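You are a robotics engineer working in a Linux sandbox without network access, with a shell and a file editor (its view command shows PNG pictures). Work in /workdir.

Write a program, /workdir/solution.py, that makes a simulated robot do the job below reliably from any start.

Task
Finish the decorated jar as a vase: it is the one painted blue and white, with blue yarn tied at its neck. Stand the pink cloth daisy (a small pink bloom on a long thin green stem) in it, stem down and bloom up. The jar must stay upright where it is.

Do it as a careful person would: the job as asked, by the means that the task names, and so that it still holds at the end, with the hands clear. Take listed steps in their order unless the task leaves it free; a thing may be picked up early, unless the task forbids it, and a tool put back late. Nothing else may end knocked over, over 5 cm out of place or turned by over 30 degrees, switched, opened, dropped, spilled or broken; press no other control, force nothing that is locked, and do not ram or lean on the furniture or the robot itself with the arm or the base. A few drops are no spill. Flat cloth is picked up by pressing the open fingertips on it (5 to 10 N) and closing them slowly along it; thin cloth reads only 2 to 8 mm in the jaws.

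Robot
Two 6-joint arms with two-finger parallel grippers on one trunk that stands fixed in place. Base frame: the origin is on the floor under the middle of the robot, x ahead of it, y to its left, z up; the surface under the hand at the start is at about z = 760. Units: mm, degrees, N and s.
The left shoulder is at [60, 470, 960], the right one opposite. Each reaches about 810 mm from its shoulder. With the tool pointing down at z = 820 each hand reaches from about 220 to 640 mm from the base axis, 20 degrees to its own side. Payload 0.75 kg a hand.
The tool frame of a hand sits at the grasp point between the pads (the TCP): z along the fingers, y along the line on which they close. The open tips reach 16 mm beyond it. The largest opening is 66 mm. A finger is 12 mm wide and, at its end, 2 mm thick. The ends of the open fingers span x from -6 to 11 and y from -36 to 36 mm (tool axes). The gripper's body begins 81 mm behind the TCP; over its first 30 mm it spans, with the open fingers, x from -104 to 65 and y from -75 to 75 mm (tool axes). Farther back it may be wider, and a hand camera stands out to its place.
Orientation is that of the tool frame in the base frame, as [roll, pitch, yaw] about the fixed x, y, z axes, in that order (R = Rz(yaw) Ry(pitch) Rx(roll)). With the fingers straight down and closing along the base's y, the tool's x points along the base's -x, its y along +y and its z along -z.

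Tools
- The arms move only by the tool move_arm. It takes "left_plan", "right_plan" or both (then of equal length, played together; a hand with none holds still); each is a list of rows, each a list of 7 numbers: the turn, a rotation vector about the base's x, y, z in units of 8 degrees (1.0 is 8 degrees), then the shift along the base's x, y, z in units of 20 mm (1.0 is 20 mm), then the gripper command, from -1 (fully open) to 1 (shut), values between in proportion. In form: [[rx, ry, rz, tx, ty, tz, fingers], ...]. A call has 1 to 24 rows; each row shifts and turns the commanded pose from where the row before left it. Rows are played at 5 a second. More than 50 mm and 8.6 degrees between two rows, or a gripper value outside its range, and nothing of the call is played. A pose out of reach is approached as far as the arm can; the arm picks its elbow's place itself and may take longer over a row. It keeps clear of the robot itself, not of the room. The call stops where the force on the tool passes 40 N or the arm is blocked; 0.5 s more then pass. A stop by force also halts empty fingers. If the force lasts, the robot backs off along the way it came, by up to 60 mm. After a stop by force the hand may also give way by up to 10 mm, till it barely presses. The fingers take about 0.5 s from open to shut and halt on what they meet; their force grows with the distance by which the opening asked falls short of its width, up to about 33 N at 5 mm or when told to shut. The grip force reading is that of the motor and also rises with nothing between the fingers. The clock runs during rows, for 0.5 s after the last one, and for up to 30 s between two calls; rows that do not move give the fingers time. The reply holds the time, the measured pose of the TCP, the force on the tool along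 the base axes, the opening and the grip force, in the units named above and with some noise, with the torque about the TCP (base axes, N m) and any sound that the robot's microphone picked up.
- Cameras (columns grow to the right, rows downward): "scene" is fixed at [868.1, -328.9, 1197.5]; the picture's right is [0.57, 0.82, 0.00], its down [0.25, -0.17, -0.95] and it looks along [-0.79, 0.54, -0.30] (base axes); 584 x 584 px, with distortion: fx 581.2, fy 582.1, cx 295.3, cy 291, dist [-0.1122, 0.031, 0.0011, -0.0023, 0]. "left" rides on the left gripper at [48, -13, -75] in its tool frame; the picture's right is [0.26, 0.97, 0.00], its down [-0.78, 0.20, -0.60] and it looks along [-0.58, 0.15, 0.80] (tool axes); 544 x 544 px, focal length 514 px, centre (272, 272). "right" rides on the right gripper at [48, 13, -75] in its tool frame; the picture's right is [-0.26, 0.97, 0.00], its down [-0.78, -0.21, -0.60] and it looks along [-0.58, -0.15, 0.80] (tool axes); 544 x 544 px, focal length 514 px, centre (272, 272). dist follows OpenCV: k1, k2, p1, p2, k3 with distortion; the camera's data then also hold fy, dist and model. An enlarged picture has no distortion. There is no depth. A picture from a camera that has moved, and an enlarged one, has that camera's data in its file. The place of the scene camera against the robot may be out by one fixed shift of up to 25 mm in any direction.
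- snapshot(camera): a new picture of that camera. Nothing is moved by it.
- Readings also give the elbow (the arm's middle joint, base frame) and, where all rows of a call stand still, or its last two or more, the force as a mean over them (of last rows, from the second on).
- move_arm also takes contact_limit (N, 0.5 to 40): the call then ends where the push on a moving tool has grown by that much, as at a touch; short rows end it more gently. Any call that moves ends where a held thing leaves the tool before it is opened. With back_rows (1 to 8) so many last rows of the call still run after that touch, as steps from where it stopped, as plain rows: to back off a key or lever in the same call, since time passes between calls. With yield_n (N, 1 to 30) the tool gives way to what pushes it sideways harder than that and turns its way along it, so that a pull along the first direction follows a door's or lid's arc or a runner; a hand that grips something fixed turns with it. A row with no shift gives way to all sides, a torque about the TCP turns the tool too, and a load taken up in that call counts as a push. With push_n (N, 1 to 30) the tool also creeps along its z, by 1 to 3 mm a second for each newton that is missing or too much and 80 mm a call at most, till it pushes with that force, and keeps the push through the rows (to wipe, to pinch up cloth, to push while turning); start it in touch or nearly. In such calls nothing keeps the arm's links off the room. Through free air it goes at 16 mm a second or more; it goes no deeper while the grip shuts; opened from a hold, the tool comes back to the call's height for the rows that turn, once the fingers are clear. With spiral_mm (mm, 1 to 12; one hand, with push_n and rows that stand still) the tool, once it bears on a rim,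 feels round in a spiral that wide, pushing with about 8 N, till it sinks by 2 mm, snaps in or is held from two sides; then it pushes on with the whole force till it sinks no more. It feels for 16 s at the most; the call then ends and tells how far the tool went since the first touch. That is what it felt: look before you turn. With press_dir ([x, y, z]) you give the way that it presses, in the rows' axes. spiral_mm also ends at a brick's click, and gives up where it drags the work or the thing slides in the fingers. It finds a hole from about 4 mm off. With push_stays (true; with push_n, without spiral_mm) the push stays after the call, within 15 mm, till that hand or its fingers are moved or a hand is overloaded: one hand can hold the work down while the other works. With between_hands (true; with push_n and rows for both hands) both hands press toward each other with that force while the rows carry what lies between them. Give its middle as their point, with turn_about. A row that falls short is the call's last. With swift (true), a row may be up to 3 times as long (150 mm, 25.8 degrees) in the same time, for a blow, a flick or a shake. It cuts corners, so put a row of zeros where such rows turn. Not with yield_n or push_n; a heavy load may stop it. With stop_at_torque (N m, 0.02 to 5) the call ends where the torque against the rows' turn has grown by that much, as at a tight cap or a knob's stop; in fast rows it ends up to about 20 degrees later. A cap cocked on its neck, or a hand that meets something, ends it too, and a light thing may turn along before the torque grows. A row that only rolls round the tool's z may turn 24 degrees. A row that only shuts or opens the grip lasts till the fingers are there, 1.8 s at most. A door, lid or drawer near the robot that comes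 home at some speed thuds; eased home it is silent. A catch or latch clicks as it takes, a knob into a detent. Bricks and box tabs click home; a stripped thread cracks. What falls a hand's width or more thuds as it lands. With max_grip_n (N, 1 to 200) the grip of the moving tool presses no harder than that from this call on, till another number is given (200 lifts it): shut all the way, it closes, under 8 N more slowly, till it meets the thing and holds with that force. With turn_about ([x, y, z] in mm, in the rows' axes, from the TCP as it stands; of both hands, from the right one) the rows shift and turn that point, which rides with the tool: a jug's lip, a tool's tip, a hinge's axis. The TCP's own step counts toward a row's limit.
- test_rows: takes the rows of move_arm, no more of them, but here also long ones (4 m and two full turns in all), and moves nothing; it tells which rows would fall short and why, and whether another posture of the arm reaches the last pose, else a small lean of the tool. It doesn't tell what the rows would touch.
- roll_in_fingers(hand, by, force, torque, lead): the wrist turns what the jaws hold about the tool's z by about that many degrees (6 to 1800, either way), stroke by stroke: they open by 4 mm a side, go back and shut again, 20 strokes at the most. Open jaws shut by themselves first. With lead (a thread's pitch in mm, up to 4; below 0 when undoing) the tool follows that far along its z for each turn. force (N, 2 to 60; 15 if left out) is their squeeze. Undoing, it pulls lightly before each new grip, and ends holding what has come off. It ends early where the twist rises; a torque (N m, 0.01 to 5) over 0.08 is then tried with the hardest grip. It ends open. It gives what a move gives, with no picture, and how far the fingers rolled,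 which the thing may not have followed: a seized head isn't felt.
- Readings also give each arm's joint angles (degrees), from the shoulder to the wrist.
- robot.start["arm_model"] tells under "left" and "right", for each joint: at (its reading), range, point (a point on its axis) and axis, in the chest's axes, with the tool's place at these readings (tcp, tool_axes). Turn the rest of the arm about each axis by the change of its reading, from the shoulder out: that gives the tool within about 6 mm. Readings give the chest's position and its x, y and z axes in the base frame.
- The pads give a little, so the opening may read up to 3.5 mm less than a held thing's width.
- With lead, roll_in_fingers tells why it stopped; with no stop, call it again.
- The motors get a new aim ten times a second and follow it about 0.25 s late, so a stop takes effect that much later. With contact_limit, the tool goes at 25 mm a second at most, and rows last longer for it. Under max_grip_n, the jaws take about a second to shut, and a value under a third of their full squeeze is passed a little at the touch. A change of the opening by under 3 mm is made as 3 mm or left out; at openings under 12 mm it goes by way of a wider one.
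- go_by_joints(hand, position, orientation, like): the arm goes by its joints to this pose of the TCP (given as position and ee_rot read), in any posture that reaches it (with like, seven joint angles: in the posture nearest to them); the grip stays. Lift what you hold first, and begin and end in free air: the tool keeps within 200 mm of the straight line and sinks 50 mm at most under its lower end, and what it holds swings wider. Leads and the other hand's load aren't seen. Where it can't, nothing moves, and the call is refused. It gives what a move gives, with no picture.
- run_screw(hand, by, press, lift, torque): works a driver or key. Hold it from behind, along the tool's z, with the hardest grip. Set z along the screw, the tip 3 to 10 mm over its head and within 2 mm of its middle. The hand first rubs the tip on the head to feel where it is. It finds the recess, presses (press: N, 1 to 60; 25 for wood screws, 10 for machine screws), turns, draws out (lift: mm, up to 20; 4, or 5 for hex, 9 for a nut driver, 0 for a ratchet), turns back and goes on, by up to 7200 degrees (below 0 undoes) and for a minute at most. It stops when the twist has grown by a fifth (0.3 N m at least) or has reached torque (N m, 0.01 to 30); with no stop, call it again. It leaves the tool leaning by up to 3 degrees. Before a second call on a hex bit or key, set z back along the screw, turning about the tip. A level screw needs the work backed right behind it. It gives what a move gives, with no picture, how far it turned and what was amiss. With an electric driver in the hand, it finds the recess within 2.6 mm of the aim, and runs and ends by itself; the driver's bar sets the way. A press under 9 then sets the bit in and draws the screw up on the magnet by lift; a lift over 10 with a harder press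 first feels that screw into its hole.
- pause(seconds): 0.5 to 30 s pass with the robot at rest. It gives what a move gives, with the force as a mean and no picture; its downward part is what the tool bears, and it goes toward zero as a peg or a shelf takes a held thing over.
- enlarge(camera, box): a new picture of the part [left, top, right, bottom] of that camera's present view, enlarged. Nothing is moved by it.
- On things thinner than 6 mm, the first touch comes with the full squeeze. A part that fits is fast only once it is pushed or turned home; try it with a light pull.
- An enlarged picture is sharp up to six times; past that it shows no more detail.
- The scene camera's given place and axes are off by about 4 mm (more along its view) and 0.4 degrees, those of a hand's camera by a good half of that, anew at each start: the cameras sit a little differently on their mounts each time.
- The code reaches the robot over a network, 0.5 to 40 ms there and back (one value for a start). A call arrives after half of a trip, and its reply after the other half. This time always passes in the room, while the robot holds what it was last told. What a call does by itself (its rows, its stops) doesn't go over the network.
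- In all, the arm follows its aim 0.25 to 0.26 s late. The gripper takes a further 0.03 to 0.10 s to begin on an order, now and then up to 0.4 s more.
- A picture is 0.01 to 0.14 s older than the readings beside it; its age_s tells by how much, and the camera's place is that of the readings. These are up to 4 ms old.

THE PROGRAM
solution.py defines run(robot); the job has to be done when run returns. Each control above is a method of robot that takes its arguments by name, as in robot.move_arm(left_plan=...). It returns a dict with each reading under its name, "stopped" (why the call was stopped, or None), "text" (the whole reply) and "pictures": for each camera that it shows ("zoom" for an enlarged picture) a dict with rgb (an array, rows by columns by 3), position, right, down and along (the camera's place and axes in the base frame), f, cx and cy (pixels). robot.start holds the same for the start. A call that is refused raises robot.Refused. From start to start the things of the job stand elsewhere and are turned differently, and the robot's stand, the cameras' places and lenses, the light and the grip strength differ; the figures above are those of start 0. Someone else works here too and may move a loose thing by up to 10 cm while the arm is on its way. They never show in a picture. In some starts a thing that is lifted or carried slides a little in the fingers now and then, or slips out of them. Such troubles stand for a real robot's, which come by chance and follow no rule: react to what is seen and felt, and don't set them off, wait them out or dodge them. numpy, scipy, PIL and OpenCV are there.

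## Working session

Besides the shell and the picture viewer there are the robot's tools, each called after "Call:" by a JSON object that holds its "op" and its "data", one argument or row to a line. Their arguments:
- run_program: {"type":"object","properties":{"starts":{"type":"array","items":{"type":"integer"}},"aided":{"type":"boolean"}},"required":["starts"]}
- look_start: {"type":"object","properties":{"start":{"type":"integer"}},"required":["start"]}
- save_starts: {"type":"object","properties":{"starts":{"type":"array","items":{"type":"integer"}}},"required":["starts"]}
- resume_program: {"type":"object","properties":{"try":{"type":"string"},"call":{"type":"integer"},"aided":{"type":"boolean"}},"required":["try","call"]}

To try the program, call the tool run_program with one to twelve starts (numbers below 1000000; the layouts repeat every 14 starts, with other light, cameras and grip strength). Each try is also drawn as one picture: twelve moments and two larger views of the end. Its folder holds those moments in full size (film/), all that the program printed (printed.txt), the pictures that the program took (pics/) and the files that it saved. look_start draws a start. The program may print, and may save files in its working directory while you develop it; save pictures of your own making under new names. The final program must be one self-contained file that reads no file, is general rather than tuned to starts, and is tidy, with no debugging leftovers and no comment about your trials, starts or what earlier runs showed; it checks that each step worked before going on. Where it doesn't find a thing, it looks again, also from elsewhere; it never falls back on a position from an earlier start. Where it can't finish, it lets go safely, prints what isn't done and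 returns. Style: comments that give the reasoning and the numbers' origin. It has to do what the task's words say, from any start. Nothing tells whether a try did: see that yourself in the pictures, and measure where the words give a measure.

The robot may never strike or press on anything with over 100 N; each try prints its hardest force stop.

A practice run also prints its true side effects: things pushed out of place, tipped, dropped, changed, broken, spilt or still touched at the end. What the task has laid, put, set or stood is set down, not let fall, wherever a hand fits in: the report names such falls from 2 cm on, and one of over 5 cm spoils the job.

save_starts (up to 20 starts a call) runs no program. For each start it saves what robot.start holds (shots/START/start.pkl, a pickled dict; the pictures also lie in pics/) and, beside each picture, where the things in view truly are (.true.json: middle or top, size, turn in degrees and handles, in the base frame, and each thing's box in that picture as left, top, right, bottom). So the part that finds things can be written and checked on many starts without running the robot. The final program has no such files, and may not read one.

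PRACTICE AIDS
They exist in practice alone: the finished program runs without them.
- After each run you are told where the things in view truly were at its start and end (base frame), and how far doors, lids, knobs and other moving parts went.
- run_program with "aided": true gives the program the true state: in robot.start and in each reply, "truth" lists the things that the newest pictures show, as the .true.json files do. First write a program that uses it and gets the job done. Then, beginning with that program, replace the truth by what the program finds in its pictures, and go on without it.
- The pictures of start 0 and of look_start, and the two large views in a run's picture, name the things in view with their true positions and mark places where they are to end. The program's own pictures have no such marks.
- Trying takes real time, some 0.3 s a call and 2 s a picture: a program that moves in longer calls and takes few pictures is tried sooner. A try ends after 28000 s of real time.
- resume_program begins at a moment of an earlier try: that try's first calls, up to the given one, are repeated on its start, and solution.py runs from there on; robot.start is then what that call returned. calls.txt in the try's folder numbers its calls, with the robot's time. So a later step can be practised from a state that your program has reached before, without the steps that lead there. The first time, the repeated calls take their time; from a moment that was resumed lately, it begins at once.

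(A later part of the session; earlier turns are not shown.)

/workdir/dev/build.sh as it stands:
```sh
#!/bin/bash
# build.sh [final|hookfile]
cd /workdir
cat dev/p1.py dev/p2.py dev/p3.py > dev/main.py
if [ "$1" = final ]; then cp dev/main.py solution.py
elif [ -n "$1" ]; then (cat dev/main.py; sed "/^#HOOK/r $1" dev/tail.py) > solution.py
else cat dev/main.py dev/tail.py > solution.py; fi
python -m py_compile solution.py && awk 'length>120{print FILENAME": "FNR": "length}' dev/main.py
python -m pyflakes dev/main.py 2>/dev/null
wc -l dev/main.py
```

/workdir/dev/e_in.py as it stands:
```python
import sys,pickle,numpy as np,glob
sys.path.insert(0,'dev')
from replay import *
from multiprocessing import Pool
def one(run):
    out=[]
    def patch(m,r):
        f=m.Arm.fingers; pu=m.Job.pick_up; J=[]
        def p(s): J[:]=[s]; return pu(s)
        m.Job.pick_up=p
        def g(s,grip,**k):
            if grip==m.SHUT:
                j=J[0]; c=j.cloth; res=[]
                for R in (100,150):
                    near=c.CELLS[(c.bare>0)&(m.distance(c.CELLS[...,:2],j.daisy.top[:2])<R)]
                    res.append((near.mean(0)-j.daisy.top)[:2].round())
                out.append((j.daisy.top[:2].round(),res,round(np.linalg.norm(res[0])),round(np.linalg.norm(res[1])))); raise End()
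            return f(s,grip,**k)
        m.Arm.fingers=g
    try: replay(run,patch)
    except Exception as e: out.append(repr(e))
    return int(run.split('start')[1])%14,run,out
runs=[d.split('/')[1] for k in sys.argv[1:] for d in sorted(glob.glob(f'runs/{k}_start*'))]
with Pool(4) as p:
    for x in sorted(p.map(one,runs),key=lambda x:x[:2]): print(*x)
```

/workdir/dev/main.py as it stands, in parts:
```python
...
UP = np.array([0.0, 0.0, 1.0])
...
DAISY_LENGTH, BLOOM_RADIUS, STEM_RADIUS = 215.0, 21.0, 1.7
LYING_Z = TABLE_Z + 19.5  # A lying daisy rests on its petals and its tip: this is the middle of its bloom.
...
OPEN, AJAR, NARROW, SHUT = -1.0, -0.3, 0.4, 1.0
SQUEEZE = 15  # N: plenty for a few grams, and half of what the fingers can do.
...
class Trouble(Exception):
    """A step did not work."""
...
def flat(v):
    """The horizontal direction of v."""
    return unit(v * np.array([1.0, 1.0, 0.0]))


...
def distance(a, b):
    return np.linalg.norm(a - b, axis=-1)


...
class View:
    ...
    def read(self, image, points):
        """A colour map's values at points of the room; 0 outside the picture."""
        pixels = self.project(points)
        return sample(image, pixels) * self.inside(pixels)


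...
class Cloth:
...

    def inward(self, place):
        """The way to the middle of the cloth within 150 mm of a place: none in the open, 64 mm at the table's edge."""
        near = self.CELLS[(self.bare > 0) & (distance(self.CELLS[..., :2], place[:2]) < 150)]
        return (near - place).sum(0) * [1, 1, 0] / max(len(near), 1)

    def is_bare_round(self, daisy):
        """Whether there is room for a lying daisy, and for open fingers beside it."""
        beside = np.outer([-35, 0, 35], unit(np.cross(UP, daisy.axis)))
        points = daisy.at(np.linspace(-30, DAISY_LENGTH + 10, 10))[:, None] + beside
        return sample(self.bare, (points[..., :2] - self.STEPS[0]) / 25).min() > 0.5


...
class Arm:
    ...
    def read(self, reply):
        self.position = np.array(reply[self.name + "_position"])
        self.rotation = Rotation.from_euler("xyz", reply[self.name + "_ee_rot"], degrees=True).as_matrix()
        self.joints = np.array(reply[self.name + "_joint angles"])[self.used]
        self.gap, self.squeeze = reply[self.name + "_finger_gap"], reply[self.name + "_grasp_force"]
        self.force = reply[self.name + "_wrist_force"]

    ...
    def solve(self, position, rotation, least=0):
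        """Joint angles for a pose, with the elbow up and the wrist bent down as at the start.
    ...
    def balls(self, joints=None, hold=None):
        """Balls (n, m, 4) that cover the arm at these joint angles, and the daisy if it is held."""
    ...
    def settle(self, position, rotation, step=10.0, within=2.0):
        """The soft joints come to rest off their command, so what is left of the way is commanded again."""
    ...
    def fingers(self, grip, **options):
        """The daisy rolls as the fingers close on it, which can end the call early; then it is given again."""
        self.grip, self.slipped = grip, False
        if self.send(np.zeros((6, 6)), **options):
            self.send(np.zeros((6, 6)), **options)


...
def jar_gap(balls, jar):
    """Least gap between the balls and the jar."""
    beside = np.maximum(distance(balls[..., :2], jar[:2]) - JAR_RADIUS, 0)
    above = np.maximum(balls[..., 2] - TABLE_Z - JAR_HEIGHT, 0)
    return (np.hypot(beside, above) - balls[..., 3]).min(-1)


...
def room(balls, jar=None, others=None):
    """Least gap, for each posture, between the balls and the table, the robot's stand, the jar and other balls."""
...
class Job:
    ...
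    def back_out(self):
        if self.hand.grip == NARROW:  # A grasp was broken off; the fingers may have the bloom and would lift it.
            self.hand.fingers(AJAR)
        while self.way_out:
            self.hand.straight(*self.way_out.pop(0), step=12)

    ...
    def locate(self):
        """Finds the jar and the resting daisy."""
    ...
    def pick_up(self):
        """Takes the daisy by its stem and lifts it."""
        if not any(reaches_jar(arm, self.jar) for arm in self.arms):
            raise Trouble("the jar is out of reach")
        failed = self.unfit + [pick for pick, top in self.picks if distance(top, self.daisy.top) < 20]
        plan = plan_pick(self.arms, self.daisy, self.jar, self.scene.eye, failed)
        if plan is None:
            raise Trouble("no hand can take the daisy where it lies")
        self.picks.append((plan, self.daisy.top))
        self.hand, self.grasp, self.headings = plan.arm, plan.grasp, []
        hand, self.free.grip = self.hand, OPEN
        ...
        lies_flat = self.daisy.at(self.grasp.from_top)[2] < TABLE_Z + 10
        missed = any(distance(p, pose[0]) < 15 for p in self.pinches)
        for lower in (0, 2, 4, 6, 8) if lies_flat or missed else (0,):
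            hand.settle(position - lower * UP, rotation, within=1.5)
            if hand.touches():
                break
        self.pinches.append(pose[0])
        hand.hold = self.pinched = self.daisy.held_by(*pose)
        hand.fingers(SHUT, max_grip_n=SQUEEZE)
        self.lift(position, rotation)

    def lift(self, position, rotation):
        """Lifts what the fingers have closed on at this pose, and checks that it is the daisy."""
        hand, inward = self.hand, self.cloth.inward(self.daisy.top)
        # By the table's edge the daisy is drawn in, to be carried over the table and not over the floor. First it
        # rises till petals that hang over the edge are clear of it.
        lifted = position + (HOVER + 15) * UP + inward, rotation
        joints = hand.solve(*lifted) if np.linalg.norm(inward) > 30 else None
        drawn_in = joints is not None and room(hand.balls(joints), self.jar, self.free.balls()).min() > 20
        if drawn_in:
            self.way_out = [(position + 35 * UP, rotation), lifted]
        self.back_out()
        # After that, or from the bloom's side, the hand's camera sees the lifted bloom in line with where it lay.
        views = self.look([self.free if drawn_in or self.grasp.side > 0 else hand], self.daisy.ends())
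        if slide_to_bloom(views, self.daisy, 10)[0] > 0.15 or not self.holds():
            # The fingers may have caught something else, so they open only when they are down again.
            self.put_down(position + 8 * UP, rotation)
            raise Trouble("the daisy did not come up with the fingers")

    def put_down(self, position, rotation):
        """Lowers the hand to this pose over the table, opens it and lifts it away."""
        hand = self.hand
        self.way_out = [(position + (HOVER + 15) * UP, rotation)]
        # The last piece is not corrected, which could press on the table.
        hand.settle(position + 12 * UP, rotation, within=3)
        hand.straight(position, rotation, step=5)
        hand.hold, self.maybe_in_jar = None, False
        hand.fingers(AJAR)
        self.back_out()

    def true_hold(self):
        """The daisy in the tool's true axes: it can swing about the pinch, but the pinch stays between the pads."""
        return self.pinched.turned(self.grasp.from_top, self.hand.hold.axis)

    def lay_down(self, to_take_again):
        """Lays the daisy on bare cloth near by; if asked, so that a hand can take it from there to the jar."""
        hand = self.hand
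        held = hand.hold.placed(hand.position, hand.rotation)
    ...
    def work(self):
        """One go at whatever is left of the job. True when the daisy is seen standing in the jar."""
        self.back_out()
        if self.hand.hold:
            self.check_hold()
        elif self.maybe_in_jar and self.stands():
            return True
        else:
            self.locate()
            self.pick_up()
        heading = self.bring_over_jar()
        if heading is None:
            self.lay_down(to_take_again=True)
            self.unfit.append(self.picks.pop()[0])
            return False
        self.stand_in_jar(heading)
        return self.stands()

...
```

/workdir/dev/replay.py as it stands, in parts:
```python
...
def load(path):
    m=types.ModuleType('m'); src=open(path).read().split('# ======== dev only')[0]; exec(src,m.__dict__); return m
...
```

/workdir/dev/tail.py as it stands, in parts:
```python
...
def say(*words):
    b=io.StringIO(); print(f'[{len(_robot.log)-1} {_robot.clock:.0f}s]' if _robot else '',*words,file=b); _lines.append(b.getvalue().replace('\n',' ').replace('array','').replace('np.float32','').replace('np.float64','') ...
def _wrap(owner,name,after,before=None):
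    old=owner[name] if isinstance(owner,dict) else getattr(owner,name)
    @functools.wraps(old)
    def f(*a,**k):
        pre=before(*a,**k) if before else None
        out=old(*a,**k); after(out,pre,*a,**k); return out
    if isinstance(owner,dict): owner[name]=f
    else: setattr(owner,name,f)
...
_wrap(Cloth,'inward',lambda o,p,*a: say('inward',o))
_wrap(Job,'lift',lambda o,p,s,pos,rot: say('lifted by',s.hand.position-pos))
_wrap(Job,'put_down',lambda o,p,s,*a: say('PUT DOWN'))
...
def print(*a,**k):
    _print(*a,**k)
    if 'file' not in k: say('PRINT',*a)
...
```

```bash
cd /workdir && python3 - <<'EOF'
import pickle,numpy as np,glob
np.set_printoptions(precision=1,suppress=True,linewidth=200)
for d in sorted(glob.glob('runs/060_start*')):
    log=pickle.load(open(d+'/log.pkl','rb'))
    k=next(i for i,(n,kw,o,t) in enumerate(log) if 'max_grip_n' in kw)
    print(d)
    j=k
    while j>0 and log[j-1][0]=='move_arm': j-=1
    for i in range(max(j,k-5),k+2):
        n,kw,o,t=log[i]
        if n!='move_arm': continue
        p=np.array(kw['left_plan'])
        print('  ',i,'cmd',p[:,3:6].sum(0)*20,'grip',p[-1,6],'pos',np.array(o['left_position']),'F',np.array(o['left_wrist_force']),'gap',o['left_finger_gap'],(o['stopped'] or '')[:60])
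EOF
```

```text
runs/060_start26
   32 cmd [ 1.2 -1.6  2.6] grip -0.3 pos [275.3 125.2 789.5] F [ 3.4 -6.1 -2.7] gap 42.9 
   33 cmd [0. 0. 0.] grip 0.4 pos [275.1 124.6 790. ] F [ 3.3 -4.8 -2.5] gap 20.0 
   34 cmd [  1.3  -0.6 -14. ] grip 0.4 pos [277.9 120.  786.5] F [-0.4 -1.6  6.6] gap 20.0 
   35 cmd [ -1.5   4.  -10.5] grip 0.4 pos [276.2 122.4 777.7] F [ 0.6 -1.5 10.3] gap 19.8 
   36 cmd [ 0.2  1.6 -1.7] grip 0.4 pos [276.3 122.3 777.6] F [ 1.9 -5.3 12.1] gap 19.6 
   37 cmd [0. 0. 0.] grip 1.0 pos [277.1 120.5 777.6] F [-2.8  1.4  6.3] gap 1.5 
   38 cmd [-0.7  3.5 33.4] grip 1.0 pos [271.7 133.4 792.7] F [ 1.5 -5.  -8.7] gap 1.5 
runs/060_start768
   31 cmd [-1.9  1.1 -0.6] grip -0.3 pos [272.8 123.5 788.8] F [ 2.3 -2.5  4.8] gap 43.0 
   32 cmd [0. 0. 0.] grip 0.4 pos [272.5 123.8 788.3] F [ 2.2 -3.9  4.6] gap 19.9 
   33 cmd [  0.2  -0.9 -14.4] grip 0.4 pos [272.5 123.  777. ] F [ 3.2 -0.6  9.7] gap 19.7 
   34 cmd [ 0.2 -0.1 -3.1] grip 0.4 pos [272.5 122.9 776.9] F [-3.1  6.6 14.3] gap 19.7 
   35 cmd [0. 0. 0.] grip 1.0 pos [272.6 122.  776.9] F [-2.5  4.3  1.6] gap 1.9 stopped in row 1 (left hand): the force on the tool passed i
   36 cmd [0. 0. 0.] grip 1.0 pos [272.5 121.8 777. ] F [-2.4  4.7  1.1] gap 1.4 
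runs/060_start838
   29 cmd [0. 0. 0.] grip 0.4 pos [273.7 128.3 790.5] F [-4.9 10.3  2.8] gap 20.0 
   30 cmd [  0.7  -2.3 -12.9] grip 0.4 pos [273.9 125.9 778. ] F [-3.6  6.8  4.8] gap 20.0 
   31 cmd [ 0.5  0.1 -2.4] grip 0.4 pos [274.2 125.3 777.3] F [-2.4  4.1  7.3] gap 19.8 
   32 cmd [ 0.2  0.7 -1.7] grip 0.4 pos [274.4 125.2 777.3] F [-2.6  4.8 10.7] gap 19.5 
   33 cmd [-0.   0.8 -1.7] grip 0.4 pos [274.4 125.1 777.2] F [-4.3  4.8 12.8] gap 19.4 
   34 cmd [0. 0. 0.] grip 1.0 pos [275.2 122.4 777.2] F [-1.5 -4.2  9.4] gap 1.4 
   35 cmd [-0.8  3.6 35.4] grip 1.0 pos [269.5 136.  791.4] F [-2.5  2.  -9.1] gap 1.4 
runs/060_start852
   32 cmd [0. 0. 0.] grip 0.4 pos [271.8 120.  791.9] F [-2.2  2.4  4. ] gap 20.1 
   33 cmd [  0.8   0.6 -14.9] grip 0.4 pos [273.4 117.8 781.5] F [ 2.  -4.7  5.9] gap 20.1 
   34 cmd [-0.8  2.8 -4.5] grip 0.4 pos [272.5 120.3 778.2] F [ 1.8 -3.7  6.2] gap 20.1 
   35 cmd [ 0.1  0.3 -3.2] grip 0.4 pos [272.5 120.9 776.7] F [-4.8  7.   9.2] gap 19.7 
   36 cmd [ 0.1 -0.3 -1.7] grip 0.4 pos [272.5 120.6 776.7] F [-9.  13.6 14. ] gap 19.4 
   37 cmd [0. 0. 0.] grip 1.0 pos [273.7 117.  776.6] F [-4.3  4.   8.7] gap 1.5 
   38 cmd [-1.1  3.6 95.4] grip 1.0 pos [269.1 130.3 850. ] F [-0.5  1.8 -8.7] gap 1.4 
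runs/060_start866
   35 cmd [0. 0. 0.] grip 0.4 pos [277.7 126.2 793.1] F [ 4.1 -8.3 -6.7] gap 19.9 
   36 cmd [  0.3  -1.8 -14.3] grip 0.4 pos [280.7 121.4 792.9] F [-0.4  2.   6.3] gap 19.9 
   37 cmd [ -2.7   3.  -14.1] grip 0.4 pos [278.2 124.5 778.3] F [-0.5  1.3  5.6] gap 19.9 
   38 cmd [-0.2 -0.1 -1.5] grip 0.4 pos [278.1 124.4 777.9] F [0.4 1.6 8. ] gap 20.2 
   39 cmd [-0.1  0.  -3.1] grip 0.4 pos [278.3 124.1 777.8] F [ 1.9  0.6 16.8] gap 20.9 
   40 cmd [0. 0. 0.] grip 1.0 pos [278.2 125.  777.5] F [-1.6  2.  17.8] gap 1.4 
   41 cmd [-0.2 -0.6 36.3] grip 1.0 pos [273.5 131.5 792.9] F [-0.7  3.  -9.3] gap 1.4 
runs/060_start880
   30 cmd [  1.4  -0.5 -14.9] grip 0.4 pos [283.5 116.5 790.9] F [ 1.7 -5.9  3.7] gap 20.0 
   31 cmd [ -2.9   7.1 -14.4] grip 0.4 pos [281.2 123.6 778.5] F [ 1.3 -2.7  5.1] gap 20.0 
   32 cmd [-0.6 -0.  -2. ] grip 0.4 pos [281.  123.9 777.6] F [-3.4  4.4  6.7] gap 20.0 
   33 cmd [-0.4 -0.3 -3.1] grip 0.4 pos [281.  123.8 777.6] F [-5.9  9.  11. ] gap 20.0 
   34 cmd [-0.4 -0.2 -3.1] grip 0.4 pos [280.9 123.2 777.6] F [-7.4 11.1 19.1] gap 19.2 
   35 cmd [0. 0. 0.] grip 1.0 pos [282.  118.2 777.5] F [-2.1  1.  13.3] gap 1.5 
   36 cmd [-1.4  5.4 34. ] grip 1.0 pos [277.5 132.1 790.7] F [  7.  -12.5  -8.5] gap 1.5 
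runs/060_start894
   32 cmd [-1.   2.8  0.2] grip 0.4 pos [277.7 123.8 777.2] F [-7.1 11.1  3.8] gap 20.3 
   33 cmd [-0.9  0.9 -1.9] grip 0.4 pos [277.7 123.7 777.2] F [-4.9  6.6  6.2] gap 19.9 
   34 cmd [-0.9  1.  -1.9] grip 0.4 pos [277.6 123.8 777.1] F [-5.3  9.5  6.8] gap 20.3 
   35 cmd [-0.8  0.9 -1.8] grip 0.4 pos [277.6 123.7 777.1] F [-5.6  8.   8.3] gap 19.9 
   36 cmd [-0.8  1.  -1.8] grip 0.4 pos [277.7 123.6 777.1] F [-3.5  3.3 13.3] gap 19.9 
   37 cmd [0. 0. 0.] grip 1.0 pos [278.1 121.  776.8] F [-1.4  0.7 10. ] gap 1.6 
   38 cmd [-1.3  3.7 35.5] grip 1.0 pos [273.  133.4 792.2] F [  5.8 -10.3  -8.8] gap 1.6 
runs/060_start908
   33 cmd [  0.1   1.1 -15.6] grip 0.4 pos [278.4 119.2 783.5] F [ 1.3 -3.4  5.5] gap 20.0 
   34 cmd [-1.   3.8 -3.6] grip 0.4 pos [277.5 122.8 779.2] F [ 0.9 -2.   4.2] gap 20.0 
   35 cmd [-0.1  0.2 -1.3] grip 0.4 pos [277.1 123.2 778. ] F [ 0.2 -3.1  6.8] gap 20.0 
   36 cmd [ 0.3 -0.2 -2.1] grip 0.4 pos [277.  124.  777.4] F [-6.1 10.9  7.3] gap 20.0 
   37 cmd [ 0.4 -1.  -1.5] grip 0.4 pos [277.1 123.7 777.3] F [-7.9 12.3 12.3] gap 19.5 
   38 cmd [0. 0. 0.] grip 1.0 pos [277.7 121.1 777.1] F [-3.   3.6  8.7] gap 1.3 
   39 cmd [-0.3  1.9 37.8] grip 1.0 pos [273.3 131.8 795.4] F [-0.8 -0.1 -9.6] gap 1.3 
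runs/060_start922
   38 cmd [ 0.5  1.4 -0.9] grip 0.4 pos [271.3 120.2 778. ] F [-2.   5.4  1.8] gap 20.0 
   39 cmd [-0.2  1.9 -2.9] grip 0.4 pos [271.7 121.3 777. ] F [-3.4  3.1  4.1] gap 20.0 
   40 cmd [-0.6  0.8 -1.9] grip 0.4 pos [271.7 121.3 777. ] F [-0.4 -1.1  8.1] gap 20.2 
   41 cmd [-0.6  0.8 -1.9] grip 0.4 pos [271.8 121.2 777. ] F [-7.1  9.6  9.3] gap 20.0 
   42 cmd [-0.7  0.9 -1.9] grip 0.4 pos [271.8 121.1 776.9] F [-3.2  4.2 12.9] gap 19.8 
   43 cmd [0. 0. 0.] grip 1.0 pos [272.4 118.3 777.1] F [-2.5  1.4 10.2] gap 1.5 
   44 cmd [-1.3  3.8 99. ] grip 1.0 pos [266.6 132.  853.8] F [-1.7  1.4 -9.2] gap 1.5 
runs/060_start936
   32 cmd [ -1.    1.2 -15.4] grip 0.4 pos [280.  122.6 782.4] F [ 2.5 -2.8  6. ] gap 19.9 
   33 cmd [-1.4  1.7 -3.9] grip 0.4 pos [278.9 124.  778.3] F [ 1.4 -1.7  6.3] gap 19.9 
   34 cmd [-0.3  0.3 -1.8] grip 0.4 pos [278.6 124.7 777.6] F [-5.2 10.7  6.7] gap 19.9 
   35 cmd [ 0.  -0.4 -3.1] grip 0.4 pos [278.7 124.3 777.5] F [-7.4 12.9 11.5] gap 19.6 
   36 cmd [-0.1  0.  -3. ] grip 0.4 pos [279.  124.1 777.6] F [-7.9 12.7 18.2] gap 19.2 
   37 cmd [0. 0. 0.] grip 1.0 pos [279.8 119.1 777.5] F [-4.9  7.5 12.4] gap 1.4 
   38 cmd [-1.2  5.2 36. ] grip 1.0 pos [272.8 133.3 791.2] F [ 4.3 -7.2 -9. ] gap 1.4 
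runs/060_start950
   30 cmd [  0.3   0.3 -14.8] grip 0.4 pos [279.9 121.4 780.1] F [ 1.6 -4.2  5. ] gap 20.0 
   31 cmd [ 0.7  2.3 -2.1] grip 0.4 pos [280.8 122.8 777.8] F [-0.3 -0.5  6.9] gap 20.2 
   32 cmd [-0.2  0.9 -1.8] grip 0.4 pos [281.  122.6 777.7] F [ 3.1 -8.7 11.5] gap 19.6 
   33 cmd [-0.4  1.1 -1.7] grip 0.4 pos [280.9 122.8 777.7] F [ 0.6 -3.3 10.1] gap 19.9 
   34 cmd [-0.3  0.9 -1.7] grip 0.4 pos [280.9 122.9 777.7] F [ 1.  -4.9 13.6] gap 20.2 
   35 cmd [0. 0. 0.] grip 1.0 pos [281.1 121.9 777.6] F [-1.6 -1.3 10.1] gap 1.6 
   36 cmd [-0.5  1.8 35.4] grip 1.0 pos [276.4 133.7 792.6] F [ 3.9 -9.1 -8.7] gap 1.6 
runs/060_start964
   30 cmd [0.8 0.8 0.5] grip -0.3 pos [274.3 123.1 791.8] F [ 3.  -4.7  4.9] gap 42.9 
   31 cmd [0. 0. 0.] grip 0.4 pos [273.6 123.9 791.3] F [ 3.3 -4.1  3.7] gap 20.1 
   32 cmd [  1.7  -0.5 -14.6] grip 0.4 pos [273.9 121.5 778.3] F [ 0.8 -3.6  5.6] gap 20.1 
   33 cmd [ 1.4  1.9 -1.6] grip 0.4 pos [274.2 122.5 777.3] F [-1.3 -2.9  7.7] gap 20.1 
   34 cmd [ 1.1  0.9 -2.6] grip 0.4 pos [274.3 122.4 777.2] F [-2.1 -2.8 12.3] gap 19.8 
   35 cmd [0. 0. 0.] grip 1.0 pos [275.8 120.6 777.1] F [-3.6 -0.1  9.3] gap 1.5 
   36 cmd [-0.5  2.8 94.6] grip 1.0 pos [273.4 134.  850.8] F [-1.6  1.9 -9.4] gap 1.5 
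```

```bash
cd /workdir && timeout 550 python3 dev/e_in.py 060 2>&1 | sed 's/array//g'
```

```text
12 060_start26 [(([249., 118.]), [([27., -5.]), ([38., -9.])], 27, 39)]
12 060_start768 [(([247., 117.]), [([28., 15.]), ([54.,  9.])], 32, 55)]
12 060_start838 [(([249., 120.]), [([30., -9.]), ([45., -8.])], 31, 46)]
12 060_start852 [(([245., 113.]), [([32.,  8.]), ([26.,  9.])], 33, 28)]
12 060_start866 [(([249., 118.]), [([28.,  4.]), ([40.,  7.])], 28, 41)]
12 060_start880 [(([251., 112.]), [([34.,  2.]), ([53.,  3.])], 34, 53)]
12 060_start894 [(([248., 117.]), [([27., -4.]), ([45., -1.])], 27, 45)]
12 060_start908 [(([247., 116.]), [([38., -1.]), ([58., -2.])], 38, 58)]
12 060_start922 [(([245., 116.]), [([24.,  4.]), ([24., -4.])], 24, 24)]
12 060_start936 []
12 060_start950 [(([249., 119.]), [([31.,  0.]), ([42., -4.])], 31, 42)]
12 060_start964 [(([246., 117.]), [([34.,  9.]), ([25., 10.])], 35, 27)]
```

```bash
cd /workdir && python3 - <<'EOF'
import glob,re,os,pickle,numpy as np
from collections import Counter
N=Counter();S=Counter()
for d in sorted(glob.glob('runs/0*_start*')):
    k=int(d.split('/')[1][:3])
    if k<21 or k in (22,24): continue
    p=os.path.join(d,'printed.txt')
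    if not os.path.exists(p): continue
    t=open(p).read(); L=int(d.split('start')[1])%14
    N[L]+=1; S[L]+='left the' in t
print([(L,S[L],N[L]) for L in range(14)])
for d in sorted(glob.glob('runs/060_start*'))+['runs/059_start26','runs/054_start768','runs/034_start26','runs/050_start622','runs/058_start44','runs/059_start6','runs/028_start506']:
    if not os.path.exists(d+'/log.pkl'): continue
    log=pickle.load(open(d+'/log.pkl','rb'))
    for k,(n,kw,o,t) in enumerate(log):
        if 'max_grip_n' not in kw: continue
        arm='left' if 'left_plan' in kw else 'right'; seq=[]; t0=o['clock']
        for n2,kw2,o2,t2 in log[k:]:
            if n2!='move_arm' or arm+'_plan' not in kw2: continue
            if kw2[arm+'_plan'][0][6]<1: break
            seq.append(f"{o2['clock']-t0:.0f}s:{o2[arm+'_finger_gap']}/{o2[arm+'_grasp_force']:.0f}"+('!' if o2['stopped'] else ''))
        print(d[5:],' '.join(seq[:14]))
EOF
```

```text
[(0, 0, 13), (1, 0, 20), (2, 2, 34), (3, 0, 13), (4, 0, 14), (5, 0, 20), (6, 2, 41), (7, 0, 14), (8, 0, 14), (9, 0, 12), (10, 0, 9), (11, 0, 10), (12, 5, 28), (13, 0, 10)]
060_start26 0s:1.5/14 1s:1.5/14 4s:1.5/13 9s:1.5/14 13s:1.5/13 16s:1.5/14 17s:1.5/14 18s:1.5/13 19s:1.5/14 22s:1.5/13 22s:1.5/13 23s:1.5/14 27s:1.5/14 29s:0.0/19!
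060_start768 0s:1.9/28! 2s:1.4/14 3s:1.4/14 6s:1.4/14 11s:1.4/14 15s:1.4/14 18s:1.4/14 19s:1.4/14 20s:1.4/14 21s:1.4/14 24s:1.4/14 25s:1.4/14 28s:1.4/14 31s:1.4/14
060_start768 0s:1.4/14 1s:1.4/14 4s:1.4/14 10s:1.4/14 13s:1.4/14 16s:1.4/14 17s:1.4/14 18s:1.4/14 19s:1.4/14 22s:1.4/14 23s:1.4/14 26s:1.4/14 29s:1.4/14 30s:1.4/14
060_start838 0s:1.4/13 1s:1.4/13 4s:1.4/14 10s:1.4/13 13s:1.4/13 16s:1.4/13 18s:1.4/14 21s:1.4/14 24s:1.4/14 28s:1.4/14 29s:1.4/14
060_start852 0s:1.5/15 2s:1.4/15 10s:0.0/23! 15s:0.0/23 28s:0.0/23
060_start852 0s:1.5/15 2s:1.5/14 9s:0.0/27 13s:0.0/26 17s:0.0/27 18s:0.0/27 21s:0.0/27 25s:0.0/27 28s:0.0/28 30s:0.0/27
060_start866 0s:1.4/13 2s:1.4/13 4s:1.4/13 10s:1.4/13 13s:1.4/13 16s:0.0/23!
060_start880 0s:1.5/16 1s:1.5/16 4s:1.5/16 10s:1.5/16 13s:1.5/16 17s:1.5/16 18s:1.5/16 19s:1.5/16 20s:1.5/15 23s:1.5/16 24s:1.5/16 25s:1.5/16 29s:1.5/16 30s:1.5/16
060_start894 0s:1.6/17 1s:1.6/17 4s:1.6/17 10s:1.6/17 13s:1.6/17 16s:1.6/17 17s:1.6/17 20s:1.6/17 24s:1.6/17 27s:1.6/16 28s:1.6/17
060_start908 0s:1.3/17 2s:1.3/16 4s:1.3/17 10s:1.3/17 14s:1.3/17 17s:1.3/18 18s:1.3/18 22s:1.3/17 25s:1.3/17 29s:1.3/17 30s:1.3/17
060_start922 0s:1.5/14 3s:1.5/14 9s:1.5/14 12s:1.5/13 15s:1.5/14 16s:1.5/14 20s:1.5/14 23s:1.5/13 26s:1.5/14 28s:1.5/14
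060_start936 0s:1.4/14 2s:1.4/14 4s:1.4/14 10s:1.4/14 13s:1.4/14 17s:1.4/14 18s:1.4/14 21s:1.4/14 25s:1.4/14 28s:1.4/14 29s:1.4/13
060_start950 0s:1.6/13 1s:1.6/13 4s:1.6/13 10s:1.6/14 13s:1.6/13 16s:1.6/13 17s:1.6/13 18s:1.6/13 19s:1.6/14 22s:1.6/14 26s:1.6/13 27s:1.6/14 30s:1.6/13 33s:1.6/13
060_start964 0s:1.5/17 2s:1.5/17 8s:1.5/16 12s:1.5/16 15s:1.5/17 16s:1.5/17 17s:1.5/18 18s:1.5/17 20s:1.5/17 21s:1.5/16 22s:1.5/17 23s:1.5/16 26s:1.5/17 26s:1.5/17
059_start26 0s:1.5/13 3s:0.0/19! 57s:0.0/19 60s:0.0/19 108s:0.0/19 130s:0.0/19 141s:0.0/18 177s:0.0/19 192s:0.0/19 210s:0.0/19 247s:0.0/20 262s:0.0/19 281s:0.0/20 320s:0.0/18
054_start768 0s:1.4/14 2s:1.4/13 8s:1.4/13 10s:0.0/21! 16s:0.0/22 27s:0.0/22
054_start768 0s:1.9/13 2s:1.7/14 9s:1.7/14 13s:1.7/14 16s:1.7/13 17s:1.7/14 18s:1.7/14 19s:1.7/14 22s:1.7/14 23s:1.7/14 26s:1.7/14 29s:1.7/13 30s:1.7/13
034_start26 0s:1.5/12 2s:1.5/13 7s:0.0/19! 12s:0.0/19 15s:0.0/19 28s:0.0/19
034_start26 0s:1.5/12 2s:1.5/14 8s:1.5/14 11s:1.5/14 14s:1.5/14 15s:1.5/15 17s:1.5/14 18s:1.5/14 22s:1.5/14 22s:1.5/15 26s:1.5/14 28s:1.5/14 30s:1.5/14
050_start622 0s:1.5/12 2s:1.5/13 9s:1.5/13 11s:0.0/18! 17s:0.0/18 21s:0.0/19 29s:0.0/18 37s:0.0/18 46s:0.0/18 61s:0.0/18 72s:0.0/18 79s:0.0/18 89s:0.0/18 96s:0.0/18
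058_start44 0s:1.5/16 2s:1.5/16 10s:1.5/16 13s:1.5/17 14s:1.5/16 20s:1.5/17 24s:1.5/17 28s:1.5/16 29s:1.5/16
058_start44 0s:1.5/17 2s:1.5/17 9s:0.0/26! 15s:0.0/25 19s:0.0/26 30s:0.0/26 34s:0.0/26
058_start44 0s:1.5/16 2s:1.7/14 10s:1.5/13 14s:1.5/12 17s:1.5/13 18s:1.5/12 19s:1.5/13 22s:1.5/13 23s:1.5/14 26s:1.5/12 29s:1.5/12 31s:1.5/12
059_start6 0s:0.0/29 2s:0.0/29 9s:0.0/29 13s:0.0/29 16s:0.0/29 17s:0.0/29 20s:0.0/29 21s:0.0/29 29s:0.0/29 34s:0.0/29 38s:0.0/29 39s:0.0/29 40s:0.0/29
059_start6 0s:0.0/24 2s:0.0/24 9s:0.0/24 13s:0.0/25 20s:0.0/24 34s:0.0/24
059_start6 0s:0.0/28 2s:0.0/29 9s:0.0/29 12s:0.0/29 16s:0.0/28 17s:0.0/28 18s:0.0/28 19s:0.0/29 23s:0.0/28 24s:0.0/29 27s:0.0/28 30s:0.0/28 32s:0.0/28
```

```bash
cd /workdir && for i in 1 2 3; do cp dev/p${i}_v6.bak dev/p$i.py; done && python3 - <<'EOF'
def sub(old,new):
    hits=[p for p in ('dev/p1.py','dev/p2.py','dev/p3.py') if old in open(p).read()]
    assert len(hits)==1,(old,hits)
    s=open(hits[0]).read(); assert s.count(old)==1; open(hits[0],'w').write(s.replace(old,new))
sub('''    def is_bare_round(self, daisy):
''','''    def inward(self, place):
        """The way away from the table's edge, or None if there is no edge at this place.

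        The middle of the cloth within 100 mm lies 42 mm in from an edge; a thing on it makes about 10 mm.
        """
        near = self.CELLS[(self.bare > 0) & (distance(self.CELLS[..., :2], place[:2]) < 100)]
        return flat(near.mean(0) - place) if len(near) and distance(near.mean(0)[:2], place[:2]) > 18 else None

    def is_bare_round(self, daisy):
''')
sub('''        """Takes the daisy by its stem and lifts it."""
''','''        """Takes the daisy by its stem and lifts it. False if it was only drawn in, and has to be taken anew."""
''')
sub('''        hand.fingers(SHUT, max_grip_n=SQUEEZE)
        self.back_out()
''','''        hand.fingers(SHUT, max_grip_n=SQUEEZE)
        if lies_flat and self.draw_in(position, rotation):
            return False
        self.back_out()
''')
sub('''            raise Trouble("the daisy did not come up with the fingers")
''','''            raise Trouble("the daisy did not come up with the fingers")
        return True

    def draw_in(self, position, rotation):
        """Moves a daisy whose bloom hangs over the table's edge 60 mm in. False if there is no edge, or no room.

        Its stem lies flat and is held by the very ends of the fingers, too weakly to be lifted high beside an edge.
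        On the cloth the bloom props the stem up for a deeper hold.
        """
        inward = self.cloth.inward(self.daisy.top)
        if inward is None:
            return False
        target = position + 60 * inward + max(LYING_Z - self.daisy.top[2], 0) * UP
        joints = self.hand.solve(target, rotation)
        if joints is None or jar_gap(self.hand.balls(joints), self.jar).min() < 10:
            return False
        self.hand.settle(position + (BLOOM_RADIUS + 10) * UP, rotation, within=6)  # The petals come over the edge.
        self.put_down(target, rotation)
        return True
''')
sub('''            self.locate()
            self.pick_up()
''','''            self.locate()
            if not self.pick_up():
                return False
''')
print('edits applied')
s=open('dev/tail.py').read()
s=s.replace("_wrap(Job,'lift',lambda o,p,s,pos,rot: say('lifted by',s.hand.position-pos))","_wrap(Job,'draw_in',lambda o,p,s,pos,rot: say('drawn in',o))")
open('dev/tail.py','w').write(s)
EOF
dev/build.sh && diff dev/main_v6.py dev/main.py | head -70
```

```text
edits applied
1517 dev/main.py
268a269,276
>     def inward(self, place):
>         """The way away from the table's edge, or None if there is no edge at this place.
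> 
>         The middle of the cloth within 100 mm lies 42 mm in from an edge; a thing on it makes about 10 mm.
>         """
>         near = self.CELLS[(self.bare > 0) & (distance(self.CELLS[..., :2], place[:2]) < 100)]
>         return flat(near.mean(0) - place) if len(near) and distance(near.mean(0)[:2], place[:2]) > 18 else None
> 
1241c1249
<         """Takes the daisy by its stem and lifts it."""
---
>         """Takes the daisy by its stem and lifts it. False if it was only drawn in, and has to be taken anew."""
1283a1292,1293
>         if lies_flat and self.draw_in(position, rotation):
>             return False
1290a1301,1318
>         return True
> 
>     def draw_in(self, position, rotation):
>         """Moves a daisy whose bloom hangs over the table's edge 60 mm in. False if there is no edge, or no room.
> 
>         Its stem lies flat and is held by the very ends of the fingers, too weakly to be lifted high beside an edge.
>         On the cloth the bloom props the stem up for a deeper hold.
>         """
>         inward = self.cloth.inward(self.daisy.top)
>         if inward is None:
>             return False
>         target = position + 60 * inward + max(LYING_Z - self.daisy.top[2], 0) * UP
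>         joints = self.hand.solve(target, rotation)
>         if joints is None or jar_gap(self.hand.balls(joints), self.jar).min() < 10:
>             return False
>         self.hand.settle(position + (BLOOM_RADIUS + 10) * UP, rotation, within=6)  # The petals come over the edge.
>         self.put_down(target, rotation)
>         return True
1455c1483,1484
<             self.pick_up()
---
>             if not self.pick_up():
>                 return False
```

Call:
{"op": "run_program", "data": {
  "starts": [26,768,852,866,978,992,1006,1020,1034,1048,1062,1076]
}}

```text
start 26: the program ran to its end; ended at 118 s after 138 calls; force stops 0; side effects: none; picture: runs/061_start26/film.png
truly, at the start (base frame, mm): cloth daisy middle [361.0, 141.0, 775.0], turned -168.0 degrees; leaf-patterned jar middle [468.0, -86.0, 827.0], turned -109.0 degrees; length of yarn middle [401.0, 55.0, 732.0]
truly, at the end (base frame, mm): cloth daisy middle [478.0, -95.0, 867.0], turned -111.0 degrees; leaf-patterned jar middle [468.0, -86.0, 827.0], turned -109.0 degrees; length of yarn middle [398.0, 52.0, 730.0]
truly, parts that move: banding wheel head turns from 0 (shut) to 360 (open) degrees: -0 at the start, -0 to -0 on the way, -0 at the end
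The daisy stands in the jar.
cpu 14

start 768: the program ran to its end; ended at 117 s after 139 calls; force stops 0; side effects: none; picture: runs/061_start768/film.png
truly, at the start (base frame, mm): cloth daisy middle [361.0, 141.0, 775.0], turned -168.0 degrees; leaf-patterned jar middle [468.0, -87.0, 827.0], turned -109.0 degrees; length of yarn middle [401.0, 55.0, 732.0]
truly, at the end (base frame, mm): cloth daisy middle [465.0, -107.0, 859.0], turned -86.0 degrees; leaf-patterned jar middle [468.0, -87.0, 827.0], turned -109.0 degrees; length of yarn middle [400.0, 54.0, 732.0]; banding wheel head middle [680.0, 270.0, 814.0], turned to -0.0 degrees (shut 0.0, open 360.0)
truly, parts that move: banding wheel head turns from 0 (shut) to 360 (open) degrees: -0 at the start, -0 to -0 on the way, -0 at the end
The daisy stands in the jar.
cpu 15

start 852: the program ran to its end; ended at 125 s after 139 calls; force stops 0; side effects: none; picture: runs/061_start852/film.png
truly, at the start (base frame, mm): cloth daisy middle [361.0, 141.0, 775.0], turned -168.0 degrees; leaf-patterned jar middle [468.0, -87.0, 827.0], turned -109.0 degrees; length of yarn middle [401.0, 55.0, 732.0]
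truly, at the end (base frame, mm): cloth daisy middle [482.0, -101.0, 858.0], turned -57.0 degrees; leaf-patterned jar middle [468.0, -87.0, 827.0], turned -109.0 degrees; length of yarn middle [400.0, 53.0, 732.0]; banding wheel head middle [680.0, 270.0, 814.0], turned to -0.0 degrees (shut 0.0, open 360.0)
truly, parts that move: banding wheel head turns from 0 (shut) to 360 (open) degrees: -0 at the start, -0 to -0 on the way, -0 at the end
The daisy stands in the jar.
cpu 15

start 866: the program ran to its end; ended at 112 s after 115 calls; force stops 0; side effects: none; picture: runs/061_start866/film.png
truly, at the start (base frame, mm): cloth daisy middle [361.0, 141.0, 775.0], turned -168.0 degrees; leaf-patterned jar middle [468.0, -87.0, 827.0], turned -109.0 degrees; length of yarn middle [401.0, 55.0, 732.0]
truly, at the end (base frame, mm): cloth daisy middle [470.0, -107.0, 859.0], turned -79.0 degrees; leaf-patterned jar middle [468.0, -87.0, 827.0], turned -109.0 degrees; length of yarn middle [401.0, 55.0, 732.0]; banding wheel head middle [680.0, 270.0, 814.0], turned to -0.0 degrees (shut 0.0, open 360.0); banding wheel middle [680.0, 270.0, 781.0], turned -90.0 degrees
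truly, parts that move: banding wheel head turns from 0 (shut) to 360 (open) degrees: -0 at the start, -0 to -0 on the way, -0 at the end
The daisy stands in the jar.
cpu 13

start 978: the program ran to its end; ended at 71 s after 77 calls; force stops 0; side effects: none; picture: runs/061_start978/film.png
truly, at the start (base frame, mm): cloth daisy middle [361.0, 141.0, 775.0], turned -168.0 degrees; leaf-patterned jar middle [468.0, -86.0, 827.0], turned -109.0 degrees; length of yarn middle [401.0, 55.0, 732.0]
truly, at the end (base frame, mm): cloth daisy middle [464.0, -89.0, 868.0], turned -62.0 degrees; leaf-patterned jar middle [468.0, -86.0, 827.0], turned -109.0 degrees; length of yarn middle [397.0, 51.0, 730.0]
truly, parts that move: banding wheel head turns from 0 (shut) to 360 (open) degrees: -0 at the start, -0 to -0 on the way, -0 at the end
The daisy stands in the jar.
cpu 9

start 992: the program ran to its end; ended at 116 s after 121 calls; force stops 0; side effects: none; picture: runs/061_start992/film.png
truly, at the start (base frame, mm): cloth daisy middle [361.0, 141.0, 775.0], turned -168.0 degrees; leaf-patterned jar middle [468.0, -87.0, 827.0], turned -109.0 degrees; length of yarn middle [401.0, 55.0, 732.0]
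truly, at the end (base frame, mm): cloth daisy middle [479.0, -103.0, 859.0], turned -79.0 degrees; leaf-patterned jar middle [468.0, -87.0, 827.0], turned -109.0 degrees; length of yarn middle [401.0, 55.0, 732.0]; banding wheel head middle [680.0, 270.0, 814.0], turned to -0.0 degrees (shut 0.0, open 360.0); banding wheel middle [680.0, 270.0, 781.0], turned -90.0 degrees
truly, parts that move: banding wheel head turns from 0 (shut) to 360 (open) degrees: -0 at the start, -0 to -0 on the way, -0 at the end
The daisy stands in the jar.
cpu 16

start 1006: the program ran to its end; ended at 115 s after 127 calls; force stops 0; side effects: none; picture: runs/061_start1006/film.png
truly, at the start (base frame, mm): cloth daisy middle [361.0, 141.0, 775.0], turned -168.0 degrees; leaf-patterned jar middle [468.0, -86.0, 827.0], turned -109.0 degrees; length of yarn middle [401.0, 55.0, 732.0]
truly, at the end (base frame, mm): cloth daisy middle [476.0, -86.0, 868.0], turned -82.0 degrees; leaf-patterned jar middle [468.0, -86.0, 827.0], turned -109.0 degrees; length of yarn middle [401.0, 55.0, 732.0]; banding wheel head middle [680.0, 270.0, 814.0], turned to -0.0 degrees (shut 0.0, open 360.0)
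truly, parts that move: banding wheel head turns from 0 (shut) to 360 (open) degrees: -0 at the start, -0 to -0 on the way, -0 at the end
The daisy stands in the jar.
cpu 13

start 1020: the program ran to its end; ended at 120 s after 124 calls; force stops 0; side effects: none; picture: runs/061_start1020/film.png
truly, at the start (base frame, mm): cloth daisy middle [361.0, 141.0, 775.0], turned -168.0 degrees; leaf-patterned jar middle [468.0, -86.0, 827.0], turned -109.0 degrees; length of yarn middle [401.0, 55.0, 732.0]
truly, at the end (base frame, mm): cloth daisy middle [467.0, -87.0, 868.0], turned -70.0 degrees; leaf-patterned jar middle [468.0, -86.0, 827.0], turned -109.0 degrees; length of yarn middle [400.0, 53.0, 731.0]; banding wheel head middle [680.0, 270.0, 814.0], turned to -0.0 degrees (shut 0.0, open 360.0); banding wheel middle [680.0, 270.0, 781.0], turned -90.0 degrees
truly, parts that move: banding wheel head turns from 0 (shut) to 360 (open) degrees: -0 at the start, -0 to -0 on the way, -0 at the end
The daisy stands in the jar.
cpu 13

start 1034: the program ran to its end; ended at 128 s after 140 calls; force stops 0; side effects: none; picture: runs/061_start1034/film.png
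truly, at the start (base frame, mm): cloth daisy middle [361.0, 141.0, 775.0], turned -168.0 degrees; leaf-patterned jar middle [468.0, -87.0, 827.0], turned -109.0 degrees; length of yarn middle [401.0, 55.0, 732.0]
truly, at the end (base frame, mm): cloth daisy middle [468.0, -86.0, 869.0], turned -79.0 degrees; leaf-patterned jar middle [468.0, -87.0, 827.0], turned -109.0 degrees; length of yarn middle [400.0, 54.0, 732.0]
truly, parts that move: banding wheel head turns from 0 (shut) to 360 (open) degrees: -0 at the start, -0 to -0 on the way, -0 at the end
The daisy stands in the jar.
cpu 16

start 1048: the program ran to its end; ended at 118 s after 127 calls; force stops 0; side effects: none; picture: runs/061_start1048/film.png
truly, at the start (base frame, mm): cloth daisy middle [361.0, 141.0, 775.0], turned -168.0 degrees; leaf-patterned jar middle [468.0, -87.0, 827.0], turned -109.0 degrees; length of yarn middle [401.0, 55.0, 732.0]
truly, at the end (base frame, mm): cloth daisy middle [471.0, -85.0, 868.0], turned -74.0 degrees; leaf-patterned jar middle [468.0, -87.0, 827.0], turned -109.0 degrees; length of yarn middle [401.0, 55.0, 732.0]; banding wheel head middle [680.0, 270.0, 814.0], turned to -0.0 degrees (shut 0.0, open 360.0)
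truly, parts that move: banding wheel head turns from 0 (shut) to 360 (open) degrees: -0 at the start, -0 to -0 on the way, -0 at the end
The daisy stands in the jar.
cpu 15

start 1062: the program ran to its end; ended at 117 s after 133 calls; force stops 0; side effects: none; picture: runs/061_start1062/film.png
truly, at the start (base frame, mm): cloth daisy middle [361.0, 141.0, 775.0], turned -168.0 degrees; leaf-patterned jar middle [468.0, -87.0, 827.0], turned -109.0 degrees; length of yarn middle [401.0, 55.0, 732.0]
truly, at the end (base frame, mm): cloth daisy middle [474.0, -87.0, 869.0], turned -95.0 degrees; leaf-patterned jar middle [468.0, -87.0, 827.0], turned -109.0 degrees; length of yarn middle [400.0, 55.0, 732.0]; banding wheel head middle [680.0, 270.0, 814.0], turned to -0.0 degrees (shut 0.0, open 360.0)
truly, parts that move: banding wheel head turns from 0 (shut) to 360 (open) degrees: -0 at the start, -0 to -0 on the way, -0 at the end
The daisy stands in the jar.
cpu 16

start 1076: the program ran to its end; ended at 116 s after 134 calls; force stops 0; side effects: none; picture: runs/061_start1076/film.png
truly, at the start (base frame, mm): cloth daisy middle [361.0, 141.0, 775.0], turned -168.0 degrees; leaf-patterned jar middle [468.0, -87.0, 827.0], turned -109.0 degrees; length of yarn middle [401.0, 55.0, 732.0]
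truly, at the end (base frame, mm): cloth daisy middle [458.0, -91.0, 867.0], turned -76.0 degrees; leaf-patterned jar middle [468.0, -87.0, 827.0], turned -109.0 degrees; length of yarn middle [401.0, 54.0, 732.0]; banding wheel head middle [680.0, 270.0, 814.0], turned to -0.0 degrees (shut 0.0, open 360.0); banding wheel middle [680.0, 270.0, 781.0], turned -90.0 degrees
truly, parts that move: banding wheel head turns from 0 (shut) to 360 (open) degrees: -0 at the start, -0 to -0 on the way, -0 at the end
The daisy stands in the jar.
cpu 17
```

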